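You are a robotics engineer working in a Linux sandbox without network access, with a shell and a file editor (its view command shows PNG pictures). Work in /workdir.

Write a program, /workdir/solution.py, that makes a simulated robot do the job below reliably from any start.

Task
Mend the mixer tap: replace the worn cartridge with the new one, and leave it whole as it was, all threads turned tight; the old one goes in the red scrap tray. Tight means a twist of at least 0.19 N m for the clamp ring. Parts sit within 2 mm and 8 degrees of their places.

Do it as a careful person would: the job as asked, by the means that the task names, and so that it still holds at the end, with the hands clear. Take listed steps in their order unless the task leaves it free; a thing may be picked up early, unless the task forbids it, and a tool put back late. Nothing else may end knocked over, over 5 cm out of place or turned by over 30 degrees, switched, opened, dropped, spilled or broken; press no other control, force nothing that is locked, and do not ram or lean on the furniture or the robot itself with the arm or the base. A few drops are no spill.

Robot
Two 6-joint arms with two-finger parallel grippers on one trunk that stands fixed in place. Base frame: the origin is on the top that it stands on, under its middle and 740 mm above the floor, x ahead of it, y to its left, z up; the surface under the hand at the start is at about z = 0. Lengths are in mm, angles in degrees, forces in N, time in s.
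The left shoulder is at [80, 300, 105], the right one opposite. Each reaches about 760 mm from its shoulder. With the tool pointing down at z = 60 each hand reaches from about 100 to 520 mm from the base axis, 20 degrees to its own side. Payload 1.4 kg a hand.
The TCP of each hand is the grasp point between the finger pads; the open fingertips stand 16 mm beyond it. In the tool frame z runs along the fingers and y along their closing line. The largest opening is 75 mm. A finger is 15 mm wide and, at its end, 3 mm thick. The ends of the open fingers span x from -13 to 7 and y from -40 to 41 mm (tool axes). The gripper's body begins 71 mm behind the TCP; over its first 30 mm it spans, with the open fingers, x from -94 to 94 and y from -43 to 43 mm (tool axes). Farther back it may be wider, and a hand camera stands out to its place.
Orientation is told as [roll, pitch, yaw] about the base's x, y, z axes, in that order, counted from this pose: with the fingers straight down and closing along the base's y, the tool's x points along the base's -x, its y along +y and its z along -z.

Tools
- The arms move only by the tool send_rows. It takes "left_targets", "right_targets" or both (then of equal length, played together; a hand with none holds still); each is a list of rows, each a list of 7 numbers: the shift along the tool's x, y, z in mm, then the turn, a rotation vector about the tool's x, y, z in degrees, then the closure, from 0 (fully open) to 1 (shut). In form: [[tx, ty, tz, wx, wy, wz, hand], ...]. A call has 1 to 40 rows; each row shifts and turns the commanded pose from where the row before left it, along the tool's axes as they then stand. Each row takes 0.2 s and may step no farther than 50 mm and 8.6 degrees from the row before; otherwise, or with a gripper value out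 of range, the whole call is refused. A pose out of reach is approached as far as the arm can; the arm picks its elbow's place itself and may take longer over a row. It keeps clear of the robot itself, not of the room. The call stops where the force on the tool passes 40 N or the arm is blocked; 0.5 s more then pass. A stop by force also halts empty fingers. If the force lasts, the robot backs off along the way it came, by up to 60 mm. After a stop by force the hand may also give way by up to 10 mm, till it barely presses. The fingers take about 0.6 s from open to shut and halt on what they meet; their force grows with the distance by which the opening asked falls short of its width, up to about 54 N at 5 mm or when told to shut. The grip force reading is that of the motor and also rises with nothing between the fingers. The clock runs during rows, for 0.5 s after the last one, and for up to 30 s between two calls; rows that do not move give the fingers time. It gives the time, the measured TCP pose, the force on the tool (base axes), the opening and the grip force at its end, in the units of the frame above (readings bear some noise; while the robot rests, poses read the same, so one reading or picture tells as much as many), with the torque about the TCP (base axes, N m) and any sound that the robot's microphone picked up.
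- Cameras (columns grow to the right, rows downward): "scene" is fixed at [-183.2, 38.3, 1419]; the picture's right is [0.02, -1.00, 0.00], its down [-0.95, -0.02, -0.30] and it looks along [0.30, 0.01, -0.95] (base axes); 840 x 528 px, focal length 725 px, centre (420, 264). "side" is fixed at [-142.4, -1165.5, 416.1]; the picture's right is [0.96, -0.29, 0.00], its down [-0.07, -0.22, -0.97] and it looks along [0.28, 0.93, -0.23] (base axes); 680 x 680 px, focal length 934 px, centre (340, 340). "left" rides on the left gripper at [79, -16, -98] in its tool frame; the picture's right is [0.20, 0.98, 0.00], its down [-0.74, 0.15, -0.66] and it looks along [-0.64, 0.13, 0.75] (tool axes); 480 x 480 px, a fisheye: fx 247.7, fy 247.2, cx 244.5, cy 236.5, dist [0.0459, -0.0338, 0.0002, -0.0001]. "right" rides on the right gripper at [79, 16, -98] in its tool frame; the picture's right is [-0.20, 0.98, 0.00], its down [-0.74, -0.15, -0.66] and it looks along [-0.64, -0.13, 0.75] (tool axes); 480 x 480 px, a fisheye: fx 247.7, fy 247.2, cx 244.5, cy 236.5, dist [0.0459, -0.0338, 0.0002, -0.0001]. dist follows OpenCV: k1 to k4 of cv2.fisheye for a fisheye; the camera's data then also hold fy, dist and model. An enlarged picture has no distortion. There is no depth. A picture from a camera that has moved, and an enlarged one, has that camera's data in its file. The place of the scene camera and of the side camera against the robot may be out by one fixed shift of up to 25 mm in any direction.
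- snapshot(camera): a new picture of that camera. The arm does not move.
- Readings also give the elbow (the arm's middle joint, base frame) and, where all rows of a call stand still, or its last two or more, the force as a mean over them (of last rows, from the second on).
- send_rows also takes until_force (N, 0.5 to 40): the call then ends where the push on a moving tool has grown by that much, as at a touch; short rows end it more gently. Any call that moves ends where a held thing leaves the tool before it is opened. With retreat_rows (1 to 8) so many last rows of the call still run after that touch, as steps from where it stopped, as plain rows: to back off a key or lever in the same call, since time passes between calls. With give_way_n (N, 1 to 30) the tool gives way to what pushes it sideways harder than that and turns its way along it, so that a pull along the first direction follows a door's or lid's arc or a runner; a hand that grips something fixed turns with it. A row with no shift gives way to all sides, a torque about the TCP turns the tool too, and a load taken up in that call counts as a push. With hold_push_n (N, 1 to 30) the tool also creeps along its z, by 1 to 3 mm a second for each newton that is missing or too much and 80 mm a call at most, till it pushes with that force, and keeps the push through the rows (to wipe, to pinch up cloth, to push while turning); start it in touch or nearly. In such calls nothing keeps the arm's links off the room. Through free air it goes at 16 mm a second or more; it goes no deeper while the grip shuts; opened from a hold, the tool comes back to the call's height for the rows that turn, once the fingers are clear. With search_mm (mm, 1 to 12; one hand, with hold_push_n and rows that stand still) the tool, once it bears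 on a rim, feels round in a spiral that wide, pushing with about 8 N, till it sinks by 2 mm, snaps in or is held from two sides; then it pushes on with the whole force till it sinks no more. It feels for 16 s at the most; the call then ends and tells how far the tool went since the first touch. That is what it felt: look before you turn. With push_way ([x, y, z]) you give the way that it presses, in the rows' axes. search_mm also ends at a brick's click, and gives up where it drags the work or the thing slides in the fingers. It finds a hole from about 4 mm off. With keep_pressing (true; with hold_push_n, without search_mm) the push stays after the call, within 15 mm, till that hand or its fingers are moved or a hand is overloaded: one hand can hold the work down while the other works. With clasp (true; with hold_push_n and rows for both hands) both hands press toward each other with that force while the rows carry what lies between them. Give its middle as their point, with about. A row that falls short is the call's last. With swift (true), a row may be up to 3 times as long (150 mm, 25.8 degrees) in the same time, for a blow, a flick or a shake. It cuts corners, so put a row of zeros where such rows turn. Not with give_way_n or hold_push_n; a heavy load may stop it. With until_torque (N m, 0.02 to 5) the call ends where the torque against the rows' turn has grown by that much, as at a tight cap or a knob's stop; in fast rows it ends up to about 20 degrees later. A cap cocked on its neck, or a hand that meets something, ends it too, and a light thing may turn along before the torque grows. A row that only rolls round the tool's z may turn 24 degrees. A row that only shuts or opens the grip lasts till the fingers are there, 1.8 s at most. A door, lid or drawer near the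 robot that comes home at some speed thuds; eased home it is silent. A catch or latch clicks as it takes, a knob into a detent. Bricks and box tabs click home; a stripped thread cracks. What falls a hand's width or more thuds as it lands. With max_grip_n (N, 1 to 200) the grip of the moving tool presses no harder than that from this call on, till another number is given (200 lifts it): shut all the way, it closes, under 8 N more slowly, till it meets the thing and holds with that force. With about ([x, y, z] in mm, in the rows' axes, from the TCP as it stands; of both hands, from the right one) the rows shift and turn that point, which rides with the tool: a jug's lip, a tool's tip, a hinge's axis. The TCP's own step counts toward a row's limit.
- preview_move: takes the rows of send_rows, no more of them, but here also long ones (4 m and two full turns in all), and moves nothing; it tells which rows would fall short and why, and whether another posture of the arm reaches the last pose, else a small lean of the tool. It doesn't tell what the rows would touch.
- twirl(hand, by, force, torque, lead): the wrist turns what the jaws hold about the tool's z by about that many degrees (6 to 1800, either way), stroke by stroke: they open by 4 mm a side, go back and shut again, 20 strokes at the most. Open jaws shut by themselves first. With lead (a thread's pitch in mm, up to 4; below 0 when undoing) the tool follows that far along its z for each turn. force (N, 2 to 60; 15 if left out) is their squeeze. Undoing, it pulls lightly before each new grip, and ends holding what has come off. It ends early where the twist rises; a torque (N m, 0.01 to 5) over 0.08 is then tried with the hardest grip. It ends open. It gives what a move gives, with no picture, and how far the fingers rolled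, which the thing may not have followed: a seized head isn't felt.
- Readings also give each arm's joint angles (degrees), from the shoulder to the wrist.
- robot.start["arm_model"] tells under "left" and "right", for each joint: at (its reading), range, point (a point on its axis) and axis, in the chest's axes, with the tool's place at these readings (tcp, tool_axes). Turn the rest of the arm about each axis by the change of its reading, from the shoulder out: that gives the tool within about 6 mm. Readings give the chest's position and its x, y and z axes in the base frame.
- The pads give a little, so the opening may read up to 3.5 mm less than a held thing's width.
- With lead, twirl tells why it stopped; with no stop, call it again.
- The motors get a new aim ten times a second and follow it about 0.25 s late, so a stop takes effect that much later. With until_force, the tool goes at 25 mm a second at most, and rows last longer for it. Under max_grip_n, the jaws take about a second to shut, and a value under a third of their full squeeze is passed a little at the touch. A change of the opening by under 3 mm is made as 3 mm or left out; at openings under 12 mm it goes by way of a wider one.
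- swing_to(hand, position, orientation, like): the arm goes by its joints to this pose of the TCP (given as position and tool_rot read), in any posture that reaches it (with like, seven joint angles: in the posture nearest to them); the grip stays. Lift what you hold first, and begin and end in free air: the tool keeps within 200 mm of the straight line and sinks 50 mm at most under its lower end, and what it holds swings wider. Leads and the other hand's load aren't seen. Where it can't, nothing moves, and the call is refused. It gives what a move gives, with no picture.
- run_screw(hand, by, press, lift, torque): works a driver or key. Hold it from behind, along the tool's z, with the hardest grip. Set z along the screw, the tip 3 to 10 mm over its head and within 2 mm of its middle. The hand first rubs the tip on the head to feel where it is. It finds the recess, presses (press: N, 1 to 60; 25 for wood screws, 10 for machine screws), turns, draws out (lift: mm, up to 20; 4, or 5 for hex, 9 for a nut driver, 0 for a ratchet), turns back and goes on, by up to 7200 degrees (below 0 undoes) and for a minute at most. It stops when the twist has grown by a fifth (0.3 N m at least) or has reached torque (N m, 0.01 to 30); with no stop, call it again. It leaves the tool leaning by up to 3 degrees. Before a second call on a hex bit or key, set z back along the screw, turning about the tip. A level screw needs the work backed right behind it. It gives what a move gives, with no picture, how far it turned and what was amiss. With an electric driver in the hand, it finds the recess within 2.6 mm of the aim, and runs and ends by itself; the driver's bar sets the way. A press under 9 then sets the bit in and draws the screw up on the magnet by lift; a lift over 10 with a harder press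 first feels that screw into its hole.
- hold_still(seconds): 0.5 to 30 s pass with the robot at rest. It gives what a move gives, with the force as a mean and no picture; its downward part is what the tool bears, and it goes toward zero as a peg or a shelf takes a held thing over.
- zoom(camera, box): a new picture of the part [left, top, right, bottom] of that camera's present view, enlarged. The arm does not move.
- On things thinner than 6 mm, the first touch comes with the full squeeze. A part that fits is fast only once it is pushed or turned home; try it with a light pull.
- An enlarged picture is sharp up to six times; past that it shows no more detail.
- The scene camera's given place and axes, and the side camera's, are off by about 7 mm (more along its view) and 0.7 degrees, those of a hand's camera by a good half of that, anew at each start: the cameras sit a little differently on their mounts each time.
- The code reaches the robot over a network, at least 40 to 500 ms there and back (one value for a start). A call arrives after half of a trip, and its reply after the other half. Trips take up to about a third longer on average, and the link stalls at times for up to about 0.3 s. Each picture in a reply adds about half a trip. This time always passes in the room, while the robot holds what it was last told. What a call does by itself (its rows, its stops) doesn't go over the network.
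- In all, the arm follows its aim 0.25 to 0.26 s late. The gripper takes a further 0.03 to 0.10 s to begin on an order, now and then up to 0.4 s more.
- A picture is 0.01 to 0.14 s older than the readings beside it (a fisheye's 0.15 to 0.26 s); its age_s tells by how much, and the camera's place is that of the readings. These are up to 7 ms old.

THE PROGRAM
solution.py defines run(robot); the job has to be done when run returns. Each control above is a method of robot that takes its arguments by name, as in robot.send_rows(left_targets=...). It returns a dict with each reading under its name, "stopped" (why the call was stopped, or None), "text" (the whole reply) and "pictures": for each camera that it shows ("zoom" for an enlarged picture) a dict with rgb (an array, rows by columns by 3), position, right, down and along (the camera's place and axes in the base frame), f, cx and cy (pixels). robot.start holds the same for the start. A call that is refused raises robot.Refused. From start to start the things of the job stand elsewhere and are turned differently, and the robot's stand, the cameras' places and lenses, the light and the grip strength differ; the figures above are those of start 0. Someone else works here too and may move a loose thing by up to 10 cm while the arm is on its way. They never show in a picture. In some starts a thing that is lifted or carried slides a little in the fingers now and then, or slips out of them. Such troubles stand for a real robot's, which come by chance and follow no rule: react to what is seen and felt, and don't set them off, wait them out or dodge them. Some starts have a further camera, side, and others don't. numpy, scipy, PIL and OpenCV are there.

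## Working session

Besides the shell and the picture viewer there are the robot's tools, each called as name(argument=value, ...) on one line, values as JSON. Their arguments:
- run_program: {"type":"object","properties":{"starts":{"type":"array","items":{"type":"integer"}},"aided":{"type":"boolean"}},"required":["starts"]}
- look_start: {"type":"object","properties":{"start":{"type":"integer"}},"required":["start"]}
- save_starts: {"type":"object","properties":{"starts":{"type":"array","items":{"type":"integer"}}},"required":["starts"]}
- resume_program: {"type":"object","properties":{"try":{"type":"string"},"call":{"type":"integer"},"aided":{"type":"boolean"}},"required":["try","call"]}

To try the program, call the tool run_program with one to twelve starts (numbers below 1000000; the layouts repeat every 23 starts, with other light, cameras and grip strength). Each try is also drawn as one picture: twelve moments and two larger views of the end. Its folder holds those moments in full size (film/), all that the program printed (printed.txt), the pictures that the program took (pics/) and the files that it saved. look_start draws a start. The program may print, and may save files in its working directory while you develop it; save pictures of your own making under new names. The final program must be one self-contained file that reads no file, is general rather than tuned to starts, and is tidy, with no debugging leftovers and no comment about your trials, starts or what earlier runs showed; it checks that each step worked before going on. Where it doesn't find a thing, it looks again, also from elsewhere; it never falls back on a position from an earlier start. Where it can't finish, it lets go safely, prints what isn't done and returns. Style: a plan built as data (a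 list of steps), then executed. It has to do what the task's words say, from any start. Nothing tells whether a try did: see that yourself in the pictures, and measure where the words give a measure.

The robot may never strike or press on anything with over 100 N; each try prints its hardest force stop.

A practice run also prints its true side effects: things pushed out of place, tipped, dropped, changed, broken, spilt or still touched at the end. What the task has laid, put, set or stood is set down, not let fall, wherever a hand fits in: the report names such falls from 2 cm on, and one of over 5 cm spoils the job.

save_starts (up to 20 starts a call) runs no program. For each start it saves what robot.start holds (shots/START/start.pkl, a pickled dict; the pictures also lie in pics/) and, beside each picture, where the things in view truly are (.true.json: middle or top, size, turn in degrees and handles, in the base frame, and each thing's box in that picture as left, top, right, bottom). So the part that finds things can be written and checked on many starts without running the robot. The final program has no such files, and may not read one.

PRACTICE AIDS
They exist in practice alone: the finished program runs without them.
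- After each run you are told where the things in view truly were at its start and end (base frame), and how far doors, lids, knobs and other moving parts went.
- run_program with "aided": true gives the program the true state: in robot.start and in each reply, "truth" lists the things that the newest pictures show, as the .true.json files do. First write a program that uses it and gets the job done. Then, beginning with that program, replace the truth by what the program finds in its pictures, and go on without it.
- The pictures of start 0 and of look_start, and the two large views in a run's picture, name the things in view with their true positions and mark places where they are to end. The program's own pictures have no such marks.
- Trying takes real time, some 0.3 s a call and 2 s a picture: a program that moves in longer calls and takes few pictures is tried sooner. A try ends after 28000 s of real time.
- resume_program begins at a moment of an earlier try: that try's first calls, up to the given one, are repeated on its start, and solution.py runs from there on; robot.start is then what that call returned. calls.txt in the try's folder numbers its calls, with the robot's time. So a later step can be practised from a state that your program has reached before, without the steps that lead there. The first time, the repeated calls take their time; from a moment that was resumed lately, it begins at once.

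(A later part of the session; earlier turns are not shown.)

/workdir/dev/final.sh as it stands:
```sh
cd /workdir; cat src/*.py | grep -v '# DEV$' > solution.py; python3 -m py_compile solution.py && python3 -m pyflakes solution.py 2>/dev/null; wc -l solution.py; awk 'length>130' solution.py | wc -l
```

```bash
cd /workdir && sh dev/final.sh; grep -nE 'say\(|show\(|log_fit|dev_|open\(|pickle|truth' solution.py; sed -n 1,620p solution.py
```

```text
1950 solution.py
0
"""Replace the cartridge of a mixer tap.

The things of the job are found by fitting the outlines of their shapes to the camera pictures. The arm nearer to the
tap learns its own errors there, takes off the lever, the dome cover and the clamp ring, sets the worn cartridge in the
scrap tray, and builds the tap up again around the new one. PLAN, at the end, lists the steps; each checks its result
and is tried again, after a search for whatever has moved or fallen, if it has not worked.
"""
from dataclasses import dataclass
from functools import cached_property

import cv2
import numpy as np
from scipy.optimize import least_squares
from scipy.spatial.transform import Rotation

# ---------------------------------------------------------------- poses

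X, Y, Z = np.eye(3)


def unit(v):
    return v / (np.linalg.norm(v, axis=-1, keepdims=True) + 1e-12)


def turn(rotvec):
    return Rotation.from_rotvec(rotvec, degrees=True).as_matrix()


def rotvec(matrix):
    return Rotation.from_matrix(matrix).as_rotvec(degrees=True)


def swivel(a, b):
    """The least turn that takes one direction to another."""
    axis = np.cross(a, b)
    return turn(unit(axis) * np.degrees(np.arctan2(np.linalg.norm(axis), a @ b)))


def wrap(angle, period=360.0):
    return (angle + period / 2) % period - period / 2


def bearing(v):
    return float(np.degrees(np.arctan2(v[1], v[0])))


def heading(angle):
    return np.array([np.cos(np.radians(angle)), np.sin(np.radians(angle)), 0.0])


class Pose:
    """A rigid placement: p in mm and R as a matrix."""

    def __init__(self, p=(0, 0, 0), R=None):
        self.p = np.array(p, float)
        self.R = np.eye(3) if R is None else np.array(R, float)

    def __mul__(self, other):
        return Pose(self.R @ other.p + self.p, self.R @ other.R)

    def __call__(self, points):
        return np.asarray(points, float) @ self.R.T + self.p

    @property
    def inv(self):
        return Pose(-self.R.T @ self.p, self.R.T)

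    @property
    def yaw(self):
        return bearing(self.R[:, 0])

    @property
    def lean(self):
        return float(np.degrees(np.arccos(np.clip(self.R[2, 2], -1, 1))))

    def shifted(self, by):
        return Pose(self.p + by, self.R)

    def nudged(self, twist):
        return Pose(self.p + twist[:3], turn(twist[3:]) @ self.R)

    def twist_to(self, other):
        return np.r_[other.p - self.p, rotvec(other.R @ self.R.T)]


def upright(p, yaw=0.0):
    return Pose(p, turn(Z * yaw))


def raised(z, yaw=0.0):
    return upright(Z * z, yaw)


# ---------------------------------------------------------------- shapes and their outlines

def stroke(a, b, pitch):
    """Points and tangents along a straight edge."""
    n = max(2, int(np.linalg.norm(b - a) / pitch))
    return a + np.outer((np.arange(n) + 0.5) / n, b - a), np.tile(unit(b - a), (n, 1))


class Solid:
    """A shape placed by at, within the box from low to high of its own frame."""
    SAMPLES = np.linspace(0.02, 0.98, 14) ** 1.5

    def __init__(self, at, low, high):
        self.at, self.back, self.low, self.high = at, at.inv, np.array(low, float), np.array(high, float)

    def hides(self, points, eye, margin):
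        """Which points it hides from the eye, when grown by a margin."""
        points = self.back(points)
        way = unit(self.back(eye) - points) + 1e-9
        ends = np.array([self.low - margin - points, self.high + margin - points]) / way
        enter, leave = np.maximum(ends.min(axis=0).max(axis=1), 0.6), ends.max(axis=0).min(axis=1)
        met = leave > enter
        if met.any():
            steps = enter[met, None] + (leave - enter)[met, None] * self.SAMPLES
            met[met] = self.holds(points[met, None] + way[met, None] * steps[..., None], margin).any(axis=1)
        return met


class Lathe(Solid):
    """A turned solid: outer and inner are (radius, height) profiles from the bottom up."""

    def __init__(self, outer, inner=(), lines=(), plain=(), at=Pose()):
        self.outer, self.inner = np.array(outer, float), np.array(inner, float)
        self.circles = [c for c in (*outer, *inner, *lines) if c not in plain]
        r = self.outer[:, 0].max()
        super().__init__(at, (-r, -r, outer[0][1]), (r, r, outer[-1][1]))

    def edges(self, eye, pitch):
        eye, found = self.back(eye), []
        for r, z in self.circles:
            n = max(20, int(2 * np.pi * r / pitch))
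            a = np.arange(n) * 2 * np.pi / n
            found.append((np.c_[r * np.cos(a), r * np.sin(a), np.full(n, z)], np.c_[-np.sin(a), np.cos(a), 0 * a]))
        for (r0, z0), (r1, z1) in zip(self.outer, self.outer[1:]):
            if z1 - z0 < 1.5:
                continue
            c = (r0 + (r1 - r0) / (z1 - z0) * (eye[2] - z0)) / (np.hypot(eye[0], eye[1]) + 1e-9)
            for side in (-1, 1) if abs(c) < 1 else ():
                out = heading(bearing(eye) + side * np.degrees(np.arccos(c)))
                found.append(stroke(out * r0 + Z * z0, out * r1 + Z * z1, pitch))
        return [(self.at(p), t @ self.at.R.T) for p, t in found]

    def holds(self, points, margin):
        r, z = np.hypot(points[..., 0], points[..., 1]), points[..., 2]
        inside = r < np.interp(z, self.outer[:, 1], self.outer[:, 0]) + margin
        if len(self.inner):
            inside &= r > np.interp(z, self.inner[:, 1], self.inner[:, 0]) - margin
        return inside


class Box(Solid):
    """A box with rounded edges; creases tells whether edges inside its outline show."""

    def __init__(self, size, at, rounding, creases=True):
        self.half, self.rounding, self.creases = np.array(size) / 2, rounding, creases
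        super().__init__(at, -self.half, self.half)

    def edges(self, eye, pitch):
        eye, core, found = self.back(eye), self.half - self.rounding, []
        for along, u, v in ((X, Y, Z), (Y, Z, X), (Z, X, Y)):
            for n1, n2 in ((u, v), (u, -v), (-u, v), (-u, -v)):
                mid = (n1 + n2) * core
                a, b = (eye - mid) @ n1, (eye - mid) @ n2
                if a * b < 0:
                    out = unit(n1 * abs(b) + n2 * abs(a))
                elif a > 0 and self.creases:
                    out = unit(n1 + n2)
                else:
                    continue
                mid = mid + out * self.rounding
                found.append(stroke(mid - along * core, mid + along * core, pitch))
        return [(self.at(p), t @ self.at.R.T) for p, t in found]

    def holds(self, points, margin):
        beyond = np.abs(points) - (self.half - self.rounding)
        return np.linalg.norm(np.maximum(beyond, 0), axis=-1) < self.rounding + margin


class Finger(Solid):
    """A gripper finger in the tool frame; sections are (z, far x, near x, inner y, outer y) from root to tip."""

    def __init__(self, sections, side, width):
        self.sections, self.side, self.pad = np.array(sections, float), side, width / 2
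        z, far, near, face, back = self.sections.T
        ys = sorted(side * (self.pad + y) for y in (face.min(), back.max()))
        super().__init__(Pose(), (far.min(), ys[0], z.min()), (near.max(), ys[1], z.max()))

    def edges(self, eye, pitch):
        z, far, near, face, back = self.sections[1:].T
        inner = np.c_[far, self.side * (self.pad + face), z]
        outer = np.c_[near, self.side * (self.pad + back), z]
        corners = [*inner, np.r_[near[-1], inner[-1, 1:]], *outer[::-1]]
        return [stroke(a, b, pitch) for a, b in zip(corners, corners[1:])]

    def holds(self, points, margin):
        x, y, z = points[..., 0], points[..., 1] * self.side - self.pad, points[..., 2]
        far, near, face, back = (np.interp(z, self.sections[:, 0], self.sections[:, k]) for k in (1, 2, 3, 4))
        return (x > far - margin) & (x < near + margin) & (y > face - margin) & (y < back + margin) & (margin > 0)


def rod(a, b, radius):
    a, b = np.array(a, float), np.array(b, float)
    length, way = np.linalg.norm(b - a), unit(b - a)
    ends = [(radius, 0), (radius, length)]
    return Lathe(ends, plain=ends, at=Pose(a, np.c_[np.cross(Y, way), Y, way]))


class Placed:
    """Shapes set at a pose."""

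    def __init__(self, shapes, at):
        self.shapes, self.at, self.back = shapes, at, at.inv

    def edges(self, eye, pitch):
        eye = self.back(eye)
        return [(self.at(p), t @ self.at.R.T) for s in self.shapes for p, t in s.edges(eye, pitch)]

    def hides(self, points, eye, margin):
        points, eye = self.back(points), self.back(eye)
        return np.any([shape.hides(points, eye, margin) for shape in self.shapes], axis=0)


# ---------------------------------------------------------------- the parts (mm; z up from each part's foot)
# The tap's x runs along its spout, the lever's along its blade, a cartridge's along the slot in its foot.

def dot(y):
    return Lathe([(2.95, -0.01), (2.95, 0)], plain=[(2.95, -0.01)], at=Pose((0, y, 24.2)))


BOARD_TOP, PLATE_TOP, TRAY_FLOOR = 8.0, 24.3, 4.0
BODY = [Box((123.8, 150, 24.3), raised(12.15), 4.5, creases=False),
        Lathe([(28, 24.3), (28, 26.5), (25.5, 29), (25.6, 86.7), (25.35, 88.3), (18.07, 88.31), (18.07, 99.15), (17.25, 100)],
              inner=[(0, 78), (16.1, 78.01), (16.1, 100)], plain=[(0, 78), (16.1, 78.01), (18.07, 88.31)]),
        rod((20, 0, 51.8), (85, 0, 63.5), 10.1),
        Box((26.8, 3.7, 8), raised(78), 0.3, creases=False)]
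SPOUT_TIP = Box((36, 23, 42), Pose((100, 0, 55)), 10)
CARTRIDGE = [Lathe([(14.15, 0), (14.5, 4.7), (14.53, 33.05), (13.5, 34.1), (10.05, 34.11), (10.05, 42.1), (9, 43.1)],
                   lines=[(14.53, 6.9), (14.53, 9.95), (14.53, 24), (14.53, 30)]),
             Box((9.08, 9.08, 20), raised(50.1), 1.2)]
RING = [Lathe([(21.77, 0), (21.77, 25.3), (21.4, 25.8)], inner=[(18.3, 0), (18.3, 21.8), (11.04, 21.81), (11.04, 25.8)],
              plain=[(18.3, 21.8), (11.04, 21.81)])]
DOME = [Lathe([(25.5, 0), (25.5, 30), (22.5, 33)], inner=[(23, 0), (23, 30), (12, 30.01), (12, 33)], plain=[(23, 30)])]
LEVER = [Lathe([(15, 0), (15, 21.5), (12.5, 24.15)]),
         Box((60, 14, 5), Pose((39.6, 0, 23.5), turn(Y * -8)), 1.0, creases=False), dot(5), dot(-5)]
FINGER = [(-71, -50, 5.5, 1.8, 35), (-30, -48.1, 5.3, 1.8, 15.7), (-10.1, -31, 5.1, 0.95, 7.6), (16.6, -8.1, 5.1, -0.15, 2.7)]
TRAY = [Box((110, 90, 28), raised(14), 2.0, creases=False)]
BOARD = [Box((300, 560, BOARD_TOP), raised(BOARD_TOP / 2), 0.5, creases=False)]
RED, BLUE = 0, 2
ANY_WAY = tuple(range(0, 360, 15))


def fingers(width):
    return [Finger(FINGER, side, width) for side in (1, -1)]


def all_round(pose, step=8.0, span=360):
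    return [raised(0, yaw) * pose for yaw in np.arange(0, span, step)]


@dataclass(eq=False)
class Thing:
    name: str
    shapes: list
    radius: float
    height: float
    rests: list          # the upright poses in which it can stand on a level top
    place: str = "lost"  # "tap", "hand", "table" or "lost"
    pose: Pose = None    # in the frame of its place; of a lost thing, where it was last
    tint: tuple = None   # a colour channel, and whether the thing is strongly of that colour


@dataclass
class Clasp:
    """A way to hold a fallen part: where, across which directions, how wide, and between which leans of the part."""
    point: np.ndarray
    across: list
    width: float
    leans: tuple = (0, 180)
    rights: bool = False   # whether the part can be turned toward upright by it

    def lines(self, pose):
        """The most nearly level directions across which it can close on a part at a pose."""
        lines = np.r_[self.across, np.negative(self.across)] @ pose.R.T
        slopes = np.abs(lines[:, 2])
        steepest = min(0.4 if self.rights else 0.65, slopes.min() + 0.1)
        return lines[(slopes < steepest) & (self.leans[0] <= pose.lean <= self.leans[1])]


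@dataclass(eq=False)
class Part(Thing):
    seat: float = 0.0    # height of its foot in the whole tap
    mouth: float = 0.0   # height of its foot where it first meets a close fit
    entry: float = 0.0   # height of its foot where it is clear of the rest of the tap
    pinch: float = 0.0   # where the fingers hold it, above its foot
    width: float = 0.0   # its width there
    facings: tuple = (0,)    # its own bearings along which the fingers may point
    spins: tuple = ANY_WAY   # turns that leave it as it was
    blade: float = 0.0   # how far it stands out along its x
    stands: float = 12.0     # the most that it may lean and still be gripped as if upright
    snaps: bool = False  # whether it goes home with a snap
    tips: tuple = ()     # (roll, pitch) of the ways in which it can lie when it has fallen
    clasps: tuple = ()

    def balls(self):
        """Balls (x, y, z, radius) that cover it."""
        stack = [(0, 0, z, self.radius) for z in np.linspace(12, self.height - 12, 3)]
        return np.array(stack + [(x, 0, self.height, 9) for x in np.arange(20, self.blade, 15)])

    def resting(self, R):
        """The pose with this attitude in which it touches the level z = 0, with its middle over the origin."""
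        points = np.concatenate([p for p, _ in Placed(self.shapes, Pose(R=R)).edges(1e4 * (X + Y / 3), 2)])
        return Pose((*-R[:2, 2] * self.height / 2, -points[:, 2].min()), R)

    def underside(self, pose):
        return pose.p[2] - self.resting(pose.R).p[2]

    def lyings(self):
        """Every pose in which it can rest on a level top."""
        tipped = [self.resting(turn(Y * pitch) @ turn(X * roll)) for roll, pitch in self.tips]
        return self.rests + [p for pose in tipped for p in all_round(pose, 12, 360 if self.blade or pose.lean < 170 else 1)]

    def leanings(self):
        """Poses in which it may be caught on or between other things."""
        tips = [(0, pitch) for pitch in range(15, 180, 15)]
        if self.blade:
            tips = [(roll, pitch) for roll in range(0, 360, 24) for pitch in range(-40, 41, 20)]
        tipped = [self.resting(turn(Y * pitch) @ turn(X * roll)).shifted(Z * 7) for roll, pitch in tips]
        return [p for pose in tipped for p in all_round(pose, 15)]


def round_clasps(length, waist, *others):
    """By the waist and by other sections, each given as (height, width), and from end to end."""
    across = [heading(a) for a in range(0, 180, 10)]
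    sections = [Clasp(Z * height, across, width, rights=(height, width) == waist) for height, width in (waist, *others)]
    return sections + [Clasp(Z * length / 2, [Z], length)]


def lever_clasps():
    blade, face = np.array([33, 0, 22.6]), turn(Y * -8) @ Z
    return [Clasp(Z * 13, [heading(a) for a in (72, 90, 108)], 30, (0, 50), rights=True),
            Clasp(blade, [Y], 14, (0, 50)), Clasp(blade + (17, 0, 2.4), [Y], 14, (0, 50)),
            Clasp(blade, [face], 5, (50, 130), rights=True), Clasp(Z * 12, [Z], 24, (50, 130)),
            Clasp(Z * 8, [X], 30, (130, 180), rights=True),
            Clasp(Z * 8, [heading(a) for a in range(0, 180, 20)], 30, (130, 180))]


def tap_parts():
    cartridge = dict(shapes=CARTRIDGE, radius=15, height=60, rests=[Pose()], seat=78, mouth=100, entry=100, pinch=55,
                     width=9, facings=(0, 90, 180, 270), spins=(0, 180), tips=[(90, 0)],
                     clasps=round_clasps(60, (22, 29), (8, 29), (53, 10.5)))
    tube = dict(rests=[Pose()], entry=138, pinch=14, tips=[(90, 0), (180, 0)])
    parts = {
        "worn": Part("worn cartridge", **cartridge, tint=(BLUE, False)),
        "ring": Part("clamp ring", RING, 22, 26, **tube, seat=90.3, mouth=100, width=43.5,
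                     clasps=round_clasps(26, (13, 43.5))),
        "dome": Part("dome cover", DOME, 26, 33, **tube, seat=88.3, mouth=116, width=51, snaps=True,
                     clasps=round_clasps(33, (16, 51))),
        "lever": Part("lever", LEVER, 15, 26, all_round(Pose()), seat=122, mouth=138, entry=138, pinch=12.5, width=30,
                      facings=(162, 171, 180, 189, 198), spins=(0,), blade=70, stands=35, snaps=True,
                      tips=[(90, 6.6), (-90, 6.6), (180, -4.2), (0, 24.7)], clasps=lever_clasps()),
    }
    for part in parts.values():
        part.place, part.pose = "tap", raised(part.seat)
    return {**parts, "new": Part("new cartridge", **cartridge, tint=(BLUE, True))}


# ---------------------------------------------------------------- fitting shapes to pictures

CAMERA_AXES = ("right", "down", "along")


def camera_pose(picture):
    return Pose(picture["position"], Rotation.from_matrix(np.array([picture[k] for k in CAMERA_AXES]).T).as_matrix())


class View:
    """One picture with its camera."""
    BINS = 12

    def __init__(self, picture, shift=0.0):
        self.rgb = np.asarray(picture["rgb"])
        self.eye = np.array(picture["position"], float) + shift
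        self.axes = np.array([picture[k] for k in CAMERA_AXES], float)
        self.f = np.array([picture["f"], picture.get("fy", picture["f"])], float)
        self.centre = np.array([picture["cx"], picture["cy"]], float) - 0.5
        self.dist = np.array(picture["dist"]) if picture.get("model") == "fisheye" else None
        self.size = np.array(self.rgb.shape[1::-1])

    def _bend(self, angle):
        return angle * (1 + sum(k * angle ** (2 * i + 2) for i, k in enumerate(self.dist)))

    def pixel(self, points):
        c = (np.asarray(points, float) - self.eye) @ self.axes.T
        if self.dist is None:
            return self.centre + self.f * c[..., :2] / np.maximum(c[..., 2:], 1e-3)
        r = np.linalg.norm(c[..., :2], axis=-1, keepdims=True) + 1e-9
        return self.centre + self.f * c[..., :2] / r * self._bend(np.arctan2(r, c[..., 2:]))

    def ray(self, pixels):
        q = (np.asarray(pixels, float) - self.centre) / self.f
        if self.dist is not None:
            r = np.linalg.norm(q, axis=-1, keepdims=True) + 1e-9
            angles = np.linspace(0, 1.4, 400)
            q = q / r * np.tan(np.interp(r, self._bend(angles), angles))
        return unit(np.concatenate([q, np.ones_like(q[..., :1])], axis=-1) @ self.axes)

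    def on_level(self, pixels, z):
        ray = self.ray(pixels)
        return self.eye + ray * (z - self.eye[2]) / np.minimum(ray[..., 2:], -1e-3)

    def shows(self, pixels, border=3):
        inside = ((pixels > border) & (pixels < self.size - 1 - border)).all(axis=-1)
        if self.dist is not None:
            inside &= np.linalg.norm(pixels - self.centre, axis=-1) < 1.06 * self.f[0]
        return inside

    def colours(self, pixels):
        u = np.asarray(pixels, np.float32).reshape(-1, pixels.shape[-2], 2)
        found = cv2.remap(self.smooth, u[..., 0], u[..., 1], cv2.INTER_CUBIC, borderMode=cv2.BORDER_REPLICATE)
        return found.reshape(*pixels.shape[:-1], 3)

    def scale(self, point):
        """Pixels per mm at a point."""
        ray = unit(point - self.eye)
        a = unit(np.cross(ray, self.axes[0]))
        ends = self.pixel(np.array([point + a, point + np.cross(ray, a)])) - self.pixel(point)
        return float(np.linalg.norm(ends, axis=1).mean())

    @cached_property
    def smooth(self):
        return cv2.GaussianBlur(self.rgb.astype(np.float32), (0, 0), 0.8)

    @cached_property
    def slopes(self):
        """Every pixel's edge strength and direction."""
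        soft = cv2.GaussianBlur(self.smooth, (0, 0), 0.7)
        gx, gy = (cv2.Scharr(soft, cv2.CV_32F, a, 1 - a) / 32 for a in (1, 0))
        xx, yy, xy = (np.einsum("ijk,ijk->ij", a, b) for a, b in ((gx, gx), (gy, gy), (gx, gy)))
        return np.sqrt((xx + yy + np.hypot(xx - yy, 2 * xy)) / 2), np.arctan2(2 * xy, xx - yy) / 2

    @cached_property
    def faint(self):
        """The least edge strength that stands out from the grain."""
        return max(2.5, 2.5 * float(np.percentile(self.slopes[0][self.smooth[..., 1] > 20], 35)))

    @cached_property
    def gaps(self):
        """For each edge direction, every pixel's distance to the nearest such edge."""
        strength, angle = self.slopes
        dx, dy = ((16 * strength * f(angle)).astype(np.int16) for f in (np.cos, np.sin))
        edge = cv2.Canny(dx, dy, 16 * self.faint, 32 * self.faint, L2gradient=True) > 0
        blank = np.ones((self.BINS, *edge.shape), np.uint8)
        blank[:, edge] = np.abs(wrap(np.degrees(angle[edge]) - 180 * np.arange(self.BINS)[:, None] / self.BINS, 180)) > 18
        return np.array([cv2.distanceTransform(layer, cv2.DIST_L2, 3) for layer in blank])


class Outline:
    """The visible edge points of a placed model in one view, and how they move with its pose."""

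    def __init__(self, view, shapes, pose, screens, spacing):
        model = Placed(shapes, pose)
        self.view, self.scale = view, view.scale(pose.p)
        parts = [(p, t, np.full(len(p), i)) for i, shape in enumerate(shapes)
                 for p, t in Placed([shape], pose).edges(view.eye, max(0.6, spacing / self.scale))]
        points, tangents, part = (np.concatenate(a) for a in zip(*parts))
        keep = view.shows(view.pixel(points))
        keep[keep] = ~model.hides(points[keep], view.eye, -0.12)
        for screen in screens:
            keep[keep] = ~screen.hides(points[keep], view.eye, 0.8)
        self.points, self.part, self.keep = points[keep], part[keep], keep
        self.at = view.pixel(self.points)
        rate = np.stack([(view.pixel(self.points + 0.01 * e) - self.at) / 0.01 for e in (X, Y, Z)], axis=-1)
        along = unit(np.einsum("nij,nj->ni", rate, tangents[keep]))
        self.normal = np.c_[-along[:, 1], along[:, 0]]
        spin = np.stack([np.cross(e, self.points - pose.p) for e in (X, Y, Z)], axis=-1) * np.pi / 180
        self.rate = np.concatenate([rate, rate @ spin], axis=-1)
        self.across = np.einsum("ni,nij->nj", self.normal, self.rate)

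    def gaps(self, twists):
        """Distance of each point from a like edge, for each of many twists."""
        bins = np.round(np.arctan2(self.normal[:, 1], self.normal[:, 0]) / np.pi * View.BINS).astype(int) % View.BINS
        u, v = (np.clip(self.at[:, k] + twists @ self.rate[:, k].T + 0.5, 0, self.view.size[k] - 1).astype(int)
                for k in (0, 1))
        return self.view.gaps[bins, v, u]

    def offsets(self, reach):
        """How far along its normal the nearest edge lies from each point (nan for none)."""
        if not len(self.at):
            return np.zeros(0)
        steps = np.arange(-reach - 1, reach + 1.01, 0.5)
        along = np.c_[self.normal[:, 1], -self.normal[:, 0]]
        line = self.at[:, None] + self.normal[:, None] * steps[:, None]
        profile = np.mean([self.view.colours(line + k * along[:, None]) for k in (-1.3, 0, 1.3)], axis=0)
        slope = np.linalg.norm(profile[:, 2:] - profile[:, :-2], axis=-1)
        a, b, c = slope[:, :-2], slope[:, 1:-1], slope[:, 2:]
        peak = (b >= a) & (b > c) & (b > self.view.faint)
        where = steps[2:-2] + 0.25 * (a - c) / np.minimum(a - 2 * b + c, -1e-6)
        merit = np.where(peak, np.sqrt(b) * np.exp(-(where / reach) ** 2 * 2), 0)
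        best = merit.argmax(axis=1)
        rows = np.arange(len(best))
        return np.where(merit[rows, best] > 0, where[rows, best], np.nan)


def doubt(pose, shift, lean=0.0, spin=0.0, sway=0.0, pivot=None, axes=np.eye(3)):
    """Covariance of a pose: shift and lean along and about the axes, spin about its own z, sway about a pivot."""
    spread = np.zeros((6, 10))
    spread[:3, :3] = axes * shift
    spread[3:, 3:6] = axes * lean
    spread[3:, 6] = pose.R[:, 2] * spin
    if sway:
        spread[3:, 7:] = np.eye(3) * sway
        spread[:3, 7:] = np.cross(np.eye(3), pose.p - pivot).T * np.radians(sway)
    return spread @ spread.T + 1e-6 * np.eye(6)


class Fit:
    """A pose found in pictures, with the share of its edges that were seen (all, and shape by shape)."""

    def __init__(self, pose, cov, outlines, count):
        self.pose, self.cov, self.outlines = pose, cov, outlines
        met = np.concatenate([np.abs(o.offsets(3)) < max(1.0, 0.22 * o.scale) for o in outlines])
        part = np.concatenate([o.part for o in outlines])
        self.points = len(met)
        self.share = float(met.sum() / (len(met) + 5))
        self.shares = [float(met[part == i].sum() / ((part == i).sum() + 1)) for i in range(count)]


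def search_pose(views, shapes, pose, cov, screens, rng):
    """Cross-entropy search for the pose whose outline lies on the pictures' edges."""
    centre, weight = pose, np.linalg.inv(cov)
    mean, spread = np.zeros(6), cov
    for stage in range(12):
        if stage % 4 == 0:
            anchor = mean
            outlines = [Outline(v, shapes, centre.nudged(anchor), screens, 9) for v in views]
            outlines = [o for o in outlines if len(o.at)]
            if not outlines:
                return pose
        twists = mean + rng.standard_normal((900 if stage else 3000, 6)) @ np.linalg.cholesky(spread).T
        merit = -0.5 * np.einsum("ni,ij,nj->n", twists, weight, twists)
        for o in outlines:
            blur = max(1.2, 0.45 * np.sqrt(np.einsum("ni,ij,nj->", o.across, spread, o.across) / len(o.at)))
            merit += 0.6 * (1 / (1 + (o.gaps(twists - anchor) / blur) ** 2)).sum(axis=1)
        elite = twists[np.argsort(-merit)[:70]]
        mean = elite.mean(axis=0)
        spread = 0.8 * np.cov(elite.T) + 0.2 * spread
    return centre.nudged(mean)


def refine_pose(views, shapes, pose, expected, cov, screens):
    """Robust least squares on the edges nearest to the outline."""
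    weight = np.linalg.inv(cov)
    for reach in (4, 3, 2.5):
        outlines = [Outline(v, shapes, pose, screens, 5) for v in views]
        across = np.concatenate([o.across for o in outlines])
        miss = np.concatenate([o.offsets(reach) for o in outlines])
        noise = np.concatenate([np.full(len(o.at), max(0.5, 0.1 * o.scale)) for o in outlines])
        seen = np.isfinite(miss)
        across, miss, noise, twist = across[seen], miss[seen], noise[seen], np.zeros(6)
        for _ in range(6):
            trust = 0.15 / (noise ** 2 + ((miss - across @ twist) * 2.5 / reach) ** 2)
            normal = across.T @ (across * trust[:, None]) + weight
            twist = np.linalg.solve(normal, across.T @ (miss * trust) + weight @ pose.twist_to(expected))
        pose = pose.nudged(twist)
    return Fit(pose, np.linalg.inv(normal), [Outline(v, shapes, pose, screens, 5) for v in views], len(shapes))


def fit_pose(views, shapes, expected, cov, screens=(), tries=2, near=None):
    """The best fit about an expected pose; near is a rough fit from which to start."""
    rng = np.random.default_rng(0)
    start, spread = expected, cov
    if near:
        start, spread = near.pose, np.linalg.inv(np.linalg.inv(near.cov) / 25 + np.linalg.inv(cov))
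    best = refine_pose(views, shapes, start, expected, cov, screens)
    for _ in range(0 if near and best.share > 0.8 else tries):
        fit = refine_pose(views, shapes, search_pose(views, shapes, start, spread, screens, rng), expected, cov, screens)
        best = max(best, fit, key=lambda f: f.share)
        if best.share > 0.8:
            break
    return best


def sweep(view, shapes, poses, reach, slack, screens):
    """Slide each pose by up to reach in x and y; gives (merit, pose) where its outline lies best on edges."""
    steps = np.arange(-reach, reach + slack, slack)
    twists = np.zeros((len(steps) ** 2, 6))
    twists[:, :2] = np.stack(np.meshgrid(steps, steps), axis=-1).reshape(-1, 2)
    found = []
    for pose in poses:
        outline = Outline(view, shapes, pose, screens, 3 * slack * view.scale(pose.p))
        if len(outline.at) > 20:
            merit = (1 / (1 + (outline.gaps(twists) / max(1.2, slack * outline.scale)) ** 2)).sum(axis=1)
            pixel, level = outline.at.mean(axis=0), outline.points[:, 2].mean()
            moved = pixel + outline.rate.mean(axis=0) @ twists[merit.argmax()]
            shift = view.on_level(moved, level) - view.on_level(pixel, level)
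            found.append((merit.max() / (len(outline.at) + 10), pose.shifted(shift)))
    return sorted(found, key=lambda pair: -pair[0])


# ---------------------------------------------------------------- one arm

DOWN = np.diag([-1.0, 1.0, -1.0])
HAND = Pose((1.3, 0.9, -3.7))           # the fingers' frame in the TCP's
PINCH = np.array([-4.0, 0.0, 10.0])     # the spot between the pads that holds a part
FULL_OPENING = 75.0
OUT_OF_REACH = "a pose is out of reach"


def attitude(azimuth, tilt):
    """The tool with its closing line level and its fingers tilted from straight down toward the azimuth."""
    return turn(Z * azimuth) @ turn(Y * -tilt) @ DOWN


def pinching(point, R):
    return Pose(point - R @ PINCH, R)
```

```bash
cd /workdir && sed -n 620,1130p solution.py
```

```text
def closure_for(opening):
    return float(np.clip(1 - opening / FULL_OPENING, 0, 1))


def row(step, closure):
    return [float(v) for v in (*step.p, *rotvec(step.R), closure)]


class Kinematics:
    JOINTS = [0, 1, 3, 4, 5, 6]

    def __init__(self, start, side):
        model = start["arm_model"][side]
        chest = Pose(start["chest position"], np.array(start["chest axes"]).T)
        self.rest, self.limits, points, axes = (np.array(model[k])[self.JOINTS] for k in ("at", "range", "point", "axis"))
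        self.points, self.axes = chest(points), unit(axes @ chest.R.T)
        self.tool = chest * Pose(model["tcp"], Rotation.from_matrix(np.array(model["tool_axes"]).T).as_matrix()) * HAND
        self.foot = self.points[0] * (1, 1, 0)

    def chain(self, q):
        """The hand's pose, and each joint's place and axis."""
        link, points, axes = Pose(), [], []
        for point, axis, R in zip(self.points, self.axes, turn(self.axes * (q - self.rest)[:, None])):
            points.append(link(point))
            axes.append(link.R @ axis)
            link = link * Pose(point - R @ point, R)
        return link * self.tool, np.array(points), np.array(axes)

    def solve(self, pose):
        """Joint angles for a pose, and whether they reach it."""
        azimuth = bearing(pose.p - self.foot)
        spin = wrap(bearing(pose.R[:, 1]) - 90 - azimuth)
        q = np.array([azimuth * self.axes[0, 2], 0, 105, 60, 90, spin * np.sign(self.axes[5, 2])])
        for _ in range(25):
            tool, points, axes = self.chain(q)
            miss = tool.twist_to(pose)
            if np.abs(miss).max() < 0.02:
                return q, True
            rate = np.r_[np.cross(axes, tool.p - points).T * np.pi / 180, axes.T]
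            step = np.linalg.solve(rate.T @ rate + 1e-3 * np.eye(6), rate.T @ miss)
            q = q + step * min(1.0, 25 / np.abs(step).max())
        return q, False


class Arm:
    """Moves one hand and takes its pictures, allowing for the errors of its joints and its camera."""
    SHAKE = (4.0, -3.2, 2.5, -1.9, 1.3, -0.8, 0.4, 0.0)
    OFFSET_DOUBT = (0.4, 0.6, 0.8, 3.0, 3.0, 4.0)
    SOFTNESS = (1, 1, 1, 8, 8, 8)   # of the joints, relative to each other

    def __init__(self, robot, side):
        self.robot, self.side = robot, side
        self.joints = Kinematics(robot.start, side)
        self.closure = 0.0
        self.offsets, self.drift = np.zeros(6), np.zeros(3)
        self.sag = np.zeros(6)   # by how much the joints come to rest short of their aim
        self.mount, self.snapped = Pose(), False
        self.take(robot.start)
        self.home, self.aim, self.aim_known = self.angles, self.angles, False
        self.lens = robot.start["pictures"][side]
        self.camera = self.read.inv * camera_pose(self.lens)

    def listen(self, reply):
        self.snapped |= any(line.startswith("heard") and "snap" in line for line in reply["text"].splitlines())
        return reply

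    def take(self, reply):
        self.reply = self.listen(reply)
        R = Rotation.from_euler("xyz", self.reading("tool_rot"), degrees=True).as_matrix()
        self.width = float(self.reading("grip_width"))
        self.note(Pose(self.reading("position"), R @ DOWN) * HAND)

    def note(self, read):
        """Keep the hand's pose as read, the joint angles for it, and where the hand then truly is."""
        self.read, self.angles = read, self.joints.solve(read)[0]
        self.tool = self.pose_at(self.angles)

    def reading(self, name):
        return np.array(self.reply[f"{self.side}_{name}"], float)

    def azimuth(self, point):
        return bearing(point - self.joints.foot)

    def outward(self, point):
        return heading(self.azimuth(point))

    def pose_at(self, angles):
        return self.joints.chain(angles + self.offsets)[0].shifted(self.drift)

    def solve(self, pose):
        """The joint readings at a pose, and by how many degrees they keep from their ends (below 0: out of reach)."""
        q, reached = self.joints.solve(pose.shifted(-self.drift))
        q, limits = q - self.offsets, self.joints.limits
        return q, float(np.minimum(q - limits[:, 0], limits[:, 1] - q).min()) if reached else -90.0

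    def angles_for(self, pose):
        return self.solve(pose)[0] + self.sag

    def margin(self, pose):
        return self.solve(pose)[1]

    def lifted(self, pose, level):
        """The pose raised to a level, and leant outward as far as the wrist needs there."""
        axis = np.cross(self.outward(pose.p), Z)
        poses = (pose.nudged(np.r_[0, 0, level - pose.p[2], axis * lean]) for lean in range(0, 60, 3))
        return next((p for p in poses if self.margin(p) > 2), pose)

    def learn(self, sightings, guess):
        """Find the joints' offsets from (angles, pose in the hand's frame) of one upright thing of known height.

        Gives the thing's pose and the worst misfit."""
        def drift(x):
            return self.joints.chain(self.home)[0].p - self.joints.chain(self.home + x[:6])[0].p + Z * x[8]

        def thing(x):
            return guess.nudged(np.r_[x[6:8], 0, 0, 0, x[9]])

        def misses(x):
            target = thing(x).shifted(-drift(x))
            seen = np.array([target.twist_to(self.joints.chain(q + x[:6])[0] * pose) for q, pose in sightings])
            return np.r_[np.ravel(seen / (0.5, 0.5, 0.5, 0.2, 0.2, 0.3)), x / (*self.OFFSET_DOUBT, 40, 40, 3, 30)]

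        best = least_squares(misses, np.zeros(10), loss="soft_l1")
        self.offsets, self.drift = best.x[:6], drift(best.x)
        self.note(self.read)
        return thing(best.x), float(np.abs(best.fun[:-10]).max())

    # ---- moving

    @property
    def goal(self):
        return self.pose_at(self.aim - self.sag)

    def rows(self, path):
        poses = [self.joints.chain(q)[0] * HAND.inv for q in (self.aim, *path)]
        rows = []
        for a, b in zip(poses, poses[1:]):
            twist = a.twist_to(b)
            n = int(1 + max(np.linalg.norm(twist[:3]) / 45, np.linalg.norm(twist[3:]) / 8.4))
            for k in range(n):
                rows.append(row(a.nudged(twist * k / n).inv * a.nudged(twist * (k + 1) / n), self.closure))
        return rows

    def play(self, path, shake=False, **options):
        """Command the joints through these angles; tells why the move ended early, if it did."""
        rows = self.rows(path + (self.shaken(self.pose_at(path[-1] - self.sag)) if shake else path[-1:]))
        for first in range(0, len(rows), 40):
            self.take(self.robot.send_rows(**{f"{self.side}_targets": rows[first:first + 40]}, **options))
            stopped = self.reply["stopped"] or ("hand out of reach" in self.reply["text"] and OUT_OF_REACH)
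            if stopped:
                self.aim, self.aim_known = self.angles, False
                return stopped
        self.aim = path[-1]
        if shake:
            self.sag = np.clip(0.2 * self.sag + 0.8 * (self.aim - self.angles), -1.5, 1.5)
        return None

    def reaches(self, poses, opening):
        """Whether the arm can take up these poses, with the fingers so far open, without meeting the robot itself."""
        route = [self.angles_for(pose) for pose in poses]
        tcps = [self.joints.chain(q)[0] * HAND.inv for q in (*np.linspace(self.aim, route[0], 5), *route[1:])]
        steps = [a.inv * b for a, b in zip(tcps, tcps[1:])]
        rows = [row(step, closure_for(opening)) for step in steps]
        return "would meet" not in self.robot.preview_move(**{f"{self.side}_targets": rows})["text"]

    def reset_aim(self):
        """Rows count from the commanded pose, which a stop leaves unknown: command an absolute one. Needs free air."""
        for _ in range(3):
            tcp, self.aim = self.read * HAND.inv, self.angles
            orientation = Rotation.from_matrix(tcp.R @ DOWN).as_euler("xyz", degrees=True)
            try:
                self.take(self.robot.swing_to(hand=self.side, position=tcp.p.tolist(), orientation=orientation.tolist(),
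                                              like=self.reading("joint angles").tolist()))
                self.aim_known = not self.reply["stopped"]
                return
            except self.robot.Refused:   # the hand is too near the robot itself
                self.line(self.tool.shifted(12 * (self.outward(self.tool.p) + Z)), pace=4, until_force=10)

    def shaken(self, pose):
        """A dying shake about a pose, which frees the joints from their friction."""
        way = turn(Z * self.azimuth(pose.p)) @ np.array([1.0, 0.5, 0.6])
        return [self.angles_for(pose.nudged(np.r_[way, 0, 0, 0.15] * a)) for a in self.SHAKE]

    def follow(self, poses, **options):
        return self.play([*map(self.angles_for, poses)], **options)

    def line(self, goal, pace=12.0, **options):
        """Go straight to a pose, by so many mm a row."""
        start = self.goal
        twist = start.twist_to(goal)
        n = int(1 + max(np.linalg.norm(twist[:3]) / pace, np.linalg.norm(twist[3:]) / 4))
        return self.follow([start.nudged(twist * k / n) for k in range(1, n + 1)], **options)

    def strain(self, by):
        """Aim a held hand higher by so many mm, in the way that the soft joints turn into a force straight up."""
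        tool, points, axes = self.joints.chain(self.angles + self.offsets)
        levers = np.cross(axes, tool(PINCH) - points)[:, 2]
        give = levers * self.SOFTNESS
        return self.play([self.aim + np.degrees(give / (levers @ give)) * by * share for share in (0.33, 0.67, 1)])

    def swing(self, route, pace):
        """The joint angles of a gentle move through these joint angles, by about so many mm a row."""
        path = [self.aim]
        for b in route:
            a = path[-1]
            n = int(1 + max(np.linalg.norm(self.pose_at(b).p - self.pose_at(a).p) / pace, np.abs(b - a).sum() / 7))
            share = np.linspace(0, 1, n + 1)[1:]
            path += [a + (b - a) * s for s in 0.35 * (1 - np.cos(np.pi * share)) + 0.3 * share]
        return path

    def grip(self, opening):
        self.closure = closure_for(opening)
        self.play([self.aim] * 2)

    def balls(self, width):
        """Balls (x, y, z, radius) that cover the hand and its camera at an opening."""
        camera, finger = self.camera.p, []
        for z in (16, 3, -10, -20, -30, -45, -60):
            far, near, face, back = (np.interp(z, *np.array(FINGER).T[[0, k]]) for k in (1, 2, 3, 4))
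            finger += [(x, side * (width / 2 + (face + back) / 2), z, max(1.5, (back - face) / 2))
                       for x in np.linspace(far, near, 2 + int((near - far) / 14)) for side in (1, -1)]
        return np.array(finger + [(-25, side * 22, -82, 24) for side in (1, -1)]
                        + [(-44, 0, -90, 42), (-82, 0, -80, 32), (-44, 0, -150, 45), (40, camera[1] / 2, -112, 16),
                           (*(camera + (6, 0, -8)), 18)])

    # ---- looking

    def view_of(self, picture):
        """A picture with its camera put where it is believed to be now."""
        camera = self.tool * self.mount.inv * self.camera
        return View({**picture, "position": camera.p, **dict(zip(CAMERA_AXES, camera.R.T))})

    def fresh_view(self, picture):
        self.note(camera_pose(picture) * self.camera.inv)
        return self.view_of(picture)

    def snapshot(self):
        return self.fresh_view(self.listen(self.robot.snapshot(camera=self.side))["pictures"][self.side])

    def zoom(self, centre, radius):
        """An enlarged picture of a ball."""
        box = frame(self.view_of(self.lens), centre, radius)
        return self.fresh_view(self.listen(self.robot.zoom(camera=self.side, box=box))["pictures"]["zoom"])

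    def fingers(self):
        return Placed(fingers(self.width), self.tool)


class Overhead:
    """The fixed camera over the table; shift is by how much its given place is out."""

    def __init__(self, robot):
        self.robot, self.shift = robot, np.zeros(3)

    def snapshot(self):
        return View(self.robot.snapshot(camera="scene")["pictures"]["scene"], self.shift)

    def zoom(self, centre, radius):
        whole = View(self.robot.start["pictures"]["scene"], self.shift)
        if 2 * radius * whole.scale(centre) > 0.8 * whole.size.min():
            return self.snapshot()
        return View(self.robot.zoom(camera="scene", box=frame(whole, centre, radius))["pictures"]["zoom"], self.shift)


def frame(view, centre, radius):
    """The box in a view around a ball."""
    half = np.clip(radius * view.scale(centre), view.size.min() / 14, view.size.min() / 2 - 1)
    middle = np.clip(view.pixel(centre), half, view.size - half)
    return [int(v) for v in (*(middle - half), *(middle + half))]


# ---------------------------------------------------------------- what is where

UNFIT = -99.0   # the ease of a pose that will not do
HANDY = 290.0   # the distance from its foot at which an arm works best
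GAPE = 22.0     # by how much the fingers open beyond a part's width, where there is room


class Trouble(Exception):
    """A step has not worked."""


def need(condition, trouble):
    if not condition:
        raise Trouble(trouble)


def balls_at(pose, balls):
    return np.c_[pose(balls[:, :3]), balls[:, 3]]


def block(pose, x, y, radius, top, length=0.0, width=0.0):
    """An upright obstacle at a point of a pose: all within a radius of a rectangle with these half sides, up to a top."""
    return (*pose((x, y, 0))[:2], *heading(pose.yaw)[:2], length, width, radius, pose.p[2] + top)


def post(x, y, radius, top):
    return block(Pose(), x, y, radius, top)


def room(balls, blocks):
    """The gap between each ball (x, y, z, radius) and each block."""
    def beyond(a, b):
        return np.hypot(a.clip(0), b.clip(0)) + np.maximum(a, b).clip(max=0)

    x, y, cos, sin, length, width, radius, top = blocks.T
    dx, dy = balls[:, :1] - x, balls[:, 1:2] - y
    beside = beyond(np.abs(cos * dx + sin * dy) - length, np.abs(cos * dy - sin * dx) - width) - radius
    return beyond(beside, balls[:, 2:3] - top) - balls[:, 3:]


def lowest(pose, balls):
    return (pose(balls[:, :3])[:, 2] - balls[:, 3]).min()


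@dataclass
class Grip:
    """The hand's pose in a part's frame and the width held; for a fallen part, the attitudes in which it may be set down."""
    hand: Pose
    width: float
    gape: float = GAPE
    attitudes: tuple = ()

    @property
    def opening(self):
        return min(self.width + self.gape, FULL_OPENING)

    def on(self, pose):
        """The hand's pose on a part, with its closing line made level."""
        hand = pose * self.hand
        return pinching(hand(PINCH), swivel(hand.R[:, 1], hand.R[:, 1] * (1, 1, 0)) @ hand.R)

    def squared(self, pose):
        """Where a part at a pose in the hand's frame ends when the fingers shut on it."""
        point, R = self.hand(PINCH), swivel(pose.R @ self.hand.R[:, 1], Y) @ pose.R
        return Pose(pose(point) * (1, 0, 1) - R @ point, R)

    def rests_of(self, part):
        return [part.resting(R) for R in self.attitudes] or [Pose()]


class Bench:
    """The arms and the things of the job, as last seen."""

    def __init__(self, robot):
        self.robot = robot
        self.arms = {side: Arm(robot, side) for side in ("left", "right")}
        self.arm = self.arms["right"]
        self.overhead = Overhead(robot)
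        self.parts = tap_parts()
        self.body = Thing("tap", BODY, 90, 150, all_round(Pose()))
        self.tray = Thing("scrap tray", TRAY, 65, 28, all_round(Pose(), span=180), tint=(RED, True))
        self.board = Thing("board", BOARD, 310, BOARD_TOP, all_round(Pose(), step=2, span=180))
        self.grip = Grip(Pose(), 0.0)   # the grip taken last
        self.blocked = []               # blocks where the hand has met something unknown
        self.tries = 0                  # how often the present step has been tried in vain
        self.before = None              # the overhead picture from before the tap was taken apart
        self.first_places = []          # balls that cover the parts in that picture

    @property
    def tap(self):
        return self.body.pose

    def arm_near(self, point):
        return min(self.arms.values(), key=lambda arm: np.linalg.norm(point - arm.joints.foot))

    def at(self, *places):
        return [part for part in self.parts.values() if part.place in places]

    def frame_of(self, place):
        return {"tap": self.tap, "hand": self.arm.tool}.get(place, Pose())

    def world(self, thing):
        return self.frame_of(thing.place) * thing.pose

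    def put(self, thing, place, pose):
        thing.place, thing.pose = place, self.frame_of(place).inv * pose

    def lose(self, thing, trouble):
        self.put(thing, "lost", self.world(thing))
        raise Trouble(trouble)

    def cover(self, *places):
        """Balls that cover the parts at these places."""
        return [ball for part in self.at(*places) for ball in balls_at(self.world(part), part.balls())]

    def tap_shapes(self, apart=None):
        return BODY + [Placed(part.shapes, part.pose) for part in self.at("tap") if part is not apart]

    def shapes_of(self, thing):
        return self.tap_shapes() if thing is self.body else thing.shapes

    def tap_top(self):
        return max([100.0] + [part.pose.p[2] + part.height for part in self.at("tap")])

    def floor(self, point, thing):
        """The height of what a thing rests on at a point."""
        if thing is self.body or thing is self.board:
            return BOARD_TOP if thing is self.body else 0.0
        for under, half, top in ((self.tray, (55, 45), TRAY_FLOOR), (self.body, (62, 75), PLATE_TOP),
                                 (self.board, (150, 280), BOARD_TOP)):
            if under is not thing and under.place == "table" and (np.abs(under.pose.inv(point)[:2]) < half).all():
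                return under.pose.p[2] + top
        return 0.0

    def blocks(self, apart=None, over=BOARD_TOP):
        """Blocks that cover what stands higher than a level, apart from one thing."""
        blocks = [post(0, 0, 60, 900), post(*self.arm.joints.foot[:2], 45, 200), *self.blocked]
        for other in self.arms.values():
            if other is not self.arm:
                foot = other.joints.foot
                blocks += [post(*(foot + (other.tool.p - foot) * k)[:2], 90, 400) for k in (0, 0.4, 0.8, 1.1)]
        blade = [(35, 0, 14, 156, 25)] if self.parts["lever"].place == "tap" else []
        covers = {
            self.body: [(0, 0, 27, self.tap_top()), (65, 0, 13, 79, 42), (0, 0, 5, PLATE_TOP, 58, 71), *blade],
            self.board: [(0, 0, 0, BOARD_TOP, 150, 280), (95, 170, 10, 24), (-95, -170, 10, 24)],
            self.tray: [(54, 0, 2, 28, 0, 44), (-54, 0, 2, 28, 0, 44), (0, 44, 2, 28, 54), (0, -44, 2, 28, 54)]}
        for part in self.at("table"):
            if part.pose.lean < 10:
                covers[part] = [(0, 0, part.radius, part.height), (part.blade / 2, 0, 9, part.height + 5, part.blade / 2)]
            elif part is not apart:
                blocks += [post(x, y, r, z + r) for x, y, z, r in balls_at(part.pose, part.balls())]
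        for thing, cover in covers.items():
            if thing.place == "table" and thing is not apart:
                blocks += [block(thing.pose, *piece) for piece in cover]
        return np.array([b for b in blocks if b[-1] > over + 4])

    def load(self):
        """Balls that cover the hand and what it holds, in the hand's frame."""
        held = [balls_at(part.pose, part.balls()) for part in self.at("hand")]
        return np.concatenate([self.arm.balls(self.arm.width), *held])

    def grips(self):
        return abs(self.arm.width - self.grip.width + 1) < 3.5

    def ease(self, poses, balls, blocks, floor):
        """How well the arm can take up these poses: far from joint ends and things, and not much turned."""
        spare = min(room(balls_at(pose, balls), blocks).min() for pose in poses)
        if spare < 0 or lowest(poses[0], balls) < floor:
            return UNFIT
        spare = min(spare + 3, *map(self.arm.margin, poses), 14)
        turned = abs(wrap(bearing(poses[0].R[:, 1]) - 90 - self.arm.azimuth(poses[0].p)))
        return spare - turned / 30 if spare > 1 else UNFIT

    # ---- moving about

    def travel(self, goal):
        """Go to a pose, as low as the things in between allow."""
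        arm, load = self.arm, self.load()
        blocks = np.r_[self.blocks(), [post(0, 0, 2000, BOARD_TOP)]]
        need(arm.margin(goal) > 0, OUT_OF_REACH)

        def path_at(level):
            up, down = ([arm.lifted(pose, z) for z in np.arange(level, pose.p[2], -60)] for pose in (arm.goal, goal))
            return arm.swing([arm.angles_for(pose) for pose in (*up[::-1], *down, goal)], 14 if self.at("hand") else 22)

        def spare(path):
            fine = [a + (b - a) * k / 2 for a, b in zip(path, path[1:]) for k in (1, 2)]
            return min((room(balls_at(arm.pose_at(q), load), blocks) - wanted).min() for q in fine)

        for _ in range(3):
            if not arm.aim_known:
                arm.reset_aim()
            wanted = np.minimum(*(room(balls_at(pose, load), blocks) - 3 for pose in (arm.goal, goal))).clip(max=18)
            rated = []
            for level in range(0, 280, 30):
                path = path_at(level)
                rated.append((spare(path), path))
                if rated[-1][0] >= 0:
                    break
            path = max(rated, key=lambda pair: pair[0])[1]
            stopped = arm.play(path, shake=True)
            if stopped != OUT_OF_REACH:
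                break
        need(not stopped, stopped)

    def go(self, goal, **options):
        stopped = self.arm.line(goal, **options)
        need(not stopped, stopped)

    def settle(self, goal):
        """Go exactly to a pose near by."""
        for _ in range(3):
            self.go(goal, shake=True)
            miss = self.arm.tool.twist_to(goal)
            if np.linalg.norm(miss / (0.8, 0.8, 2.0, 0.7, 0.7, 1.2)) < 1.2:
                return
        need(np.linalg.norm(miss[:3]) < 6, "something holds the hand back")

    def stow(self, azimuth=85):
        """Raise the arm and turn it outward, out of the overhead camera's way."""
        arm = self.arm
        azimuth *= np.sign(arm.joints.foot[1])
        if abs(arm.azimuth(arm.tool.p) - azimuth) > 5:
            for way in (arm.azimuth(arm.tool.p), azimuth):
                self.travel(Pose(arm.joints.foot + heading(way) * 300 + Z * 310, attitude(way, 50)))

    def make_room(self, point):
        """Stow the idle arm if a point lies on its side."""
        working, self.arm = self.arm, self.arm_near(point)
        try:
            if self.arm is not working:
                self.stow()
        finally:
            self.arm = working


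# ---------------------------------------------------------------- finding things

SEEN = 0.55     # share of a model's edges that must show where it is expected
```

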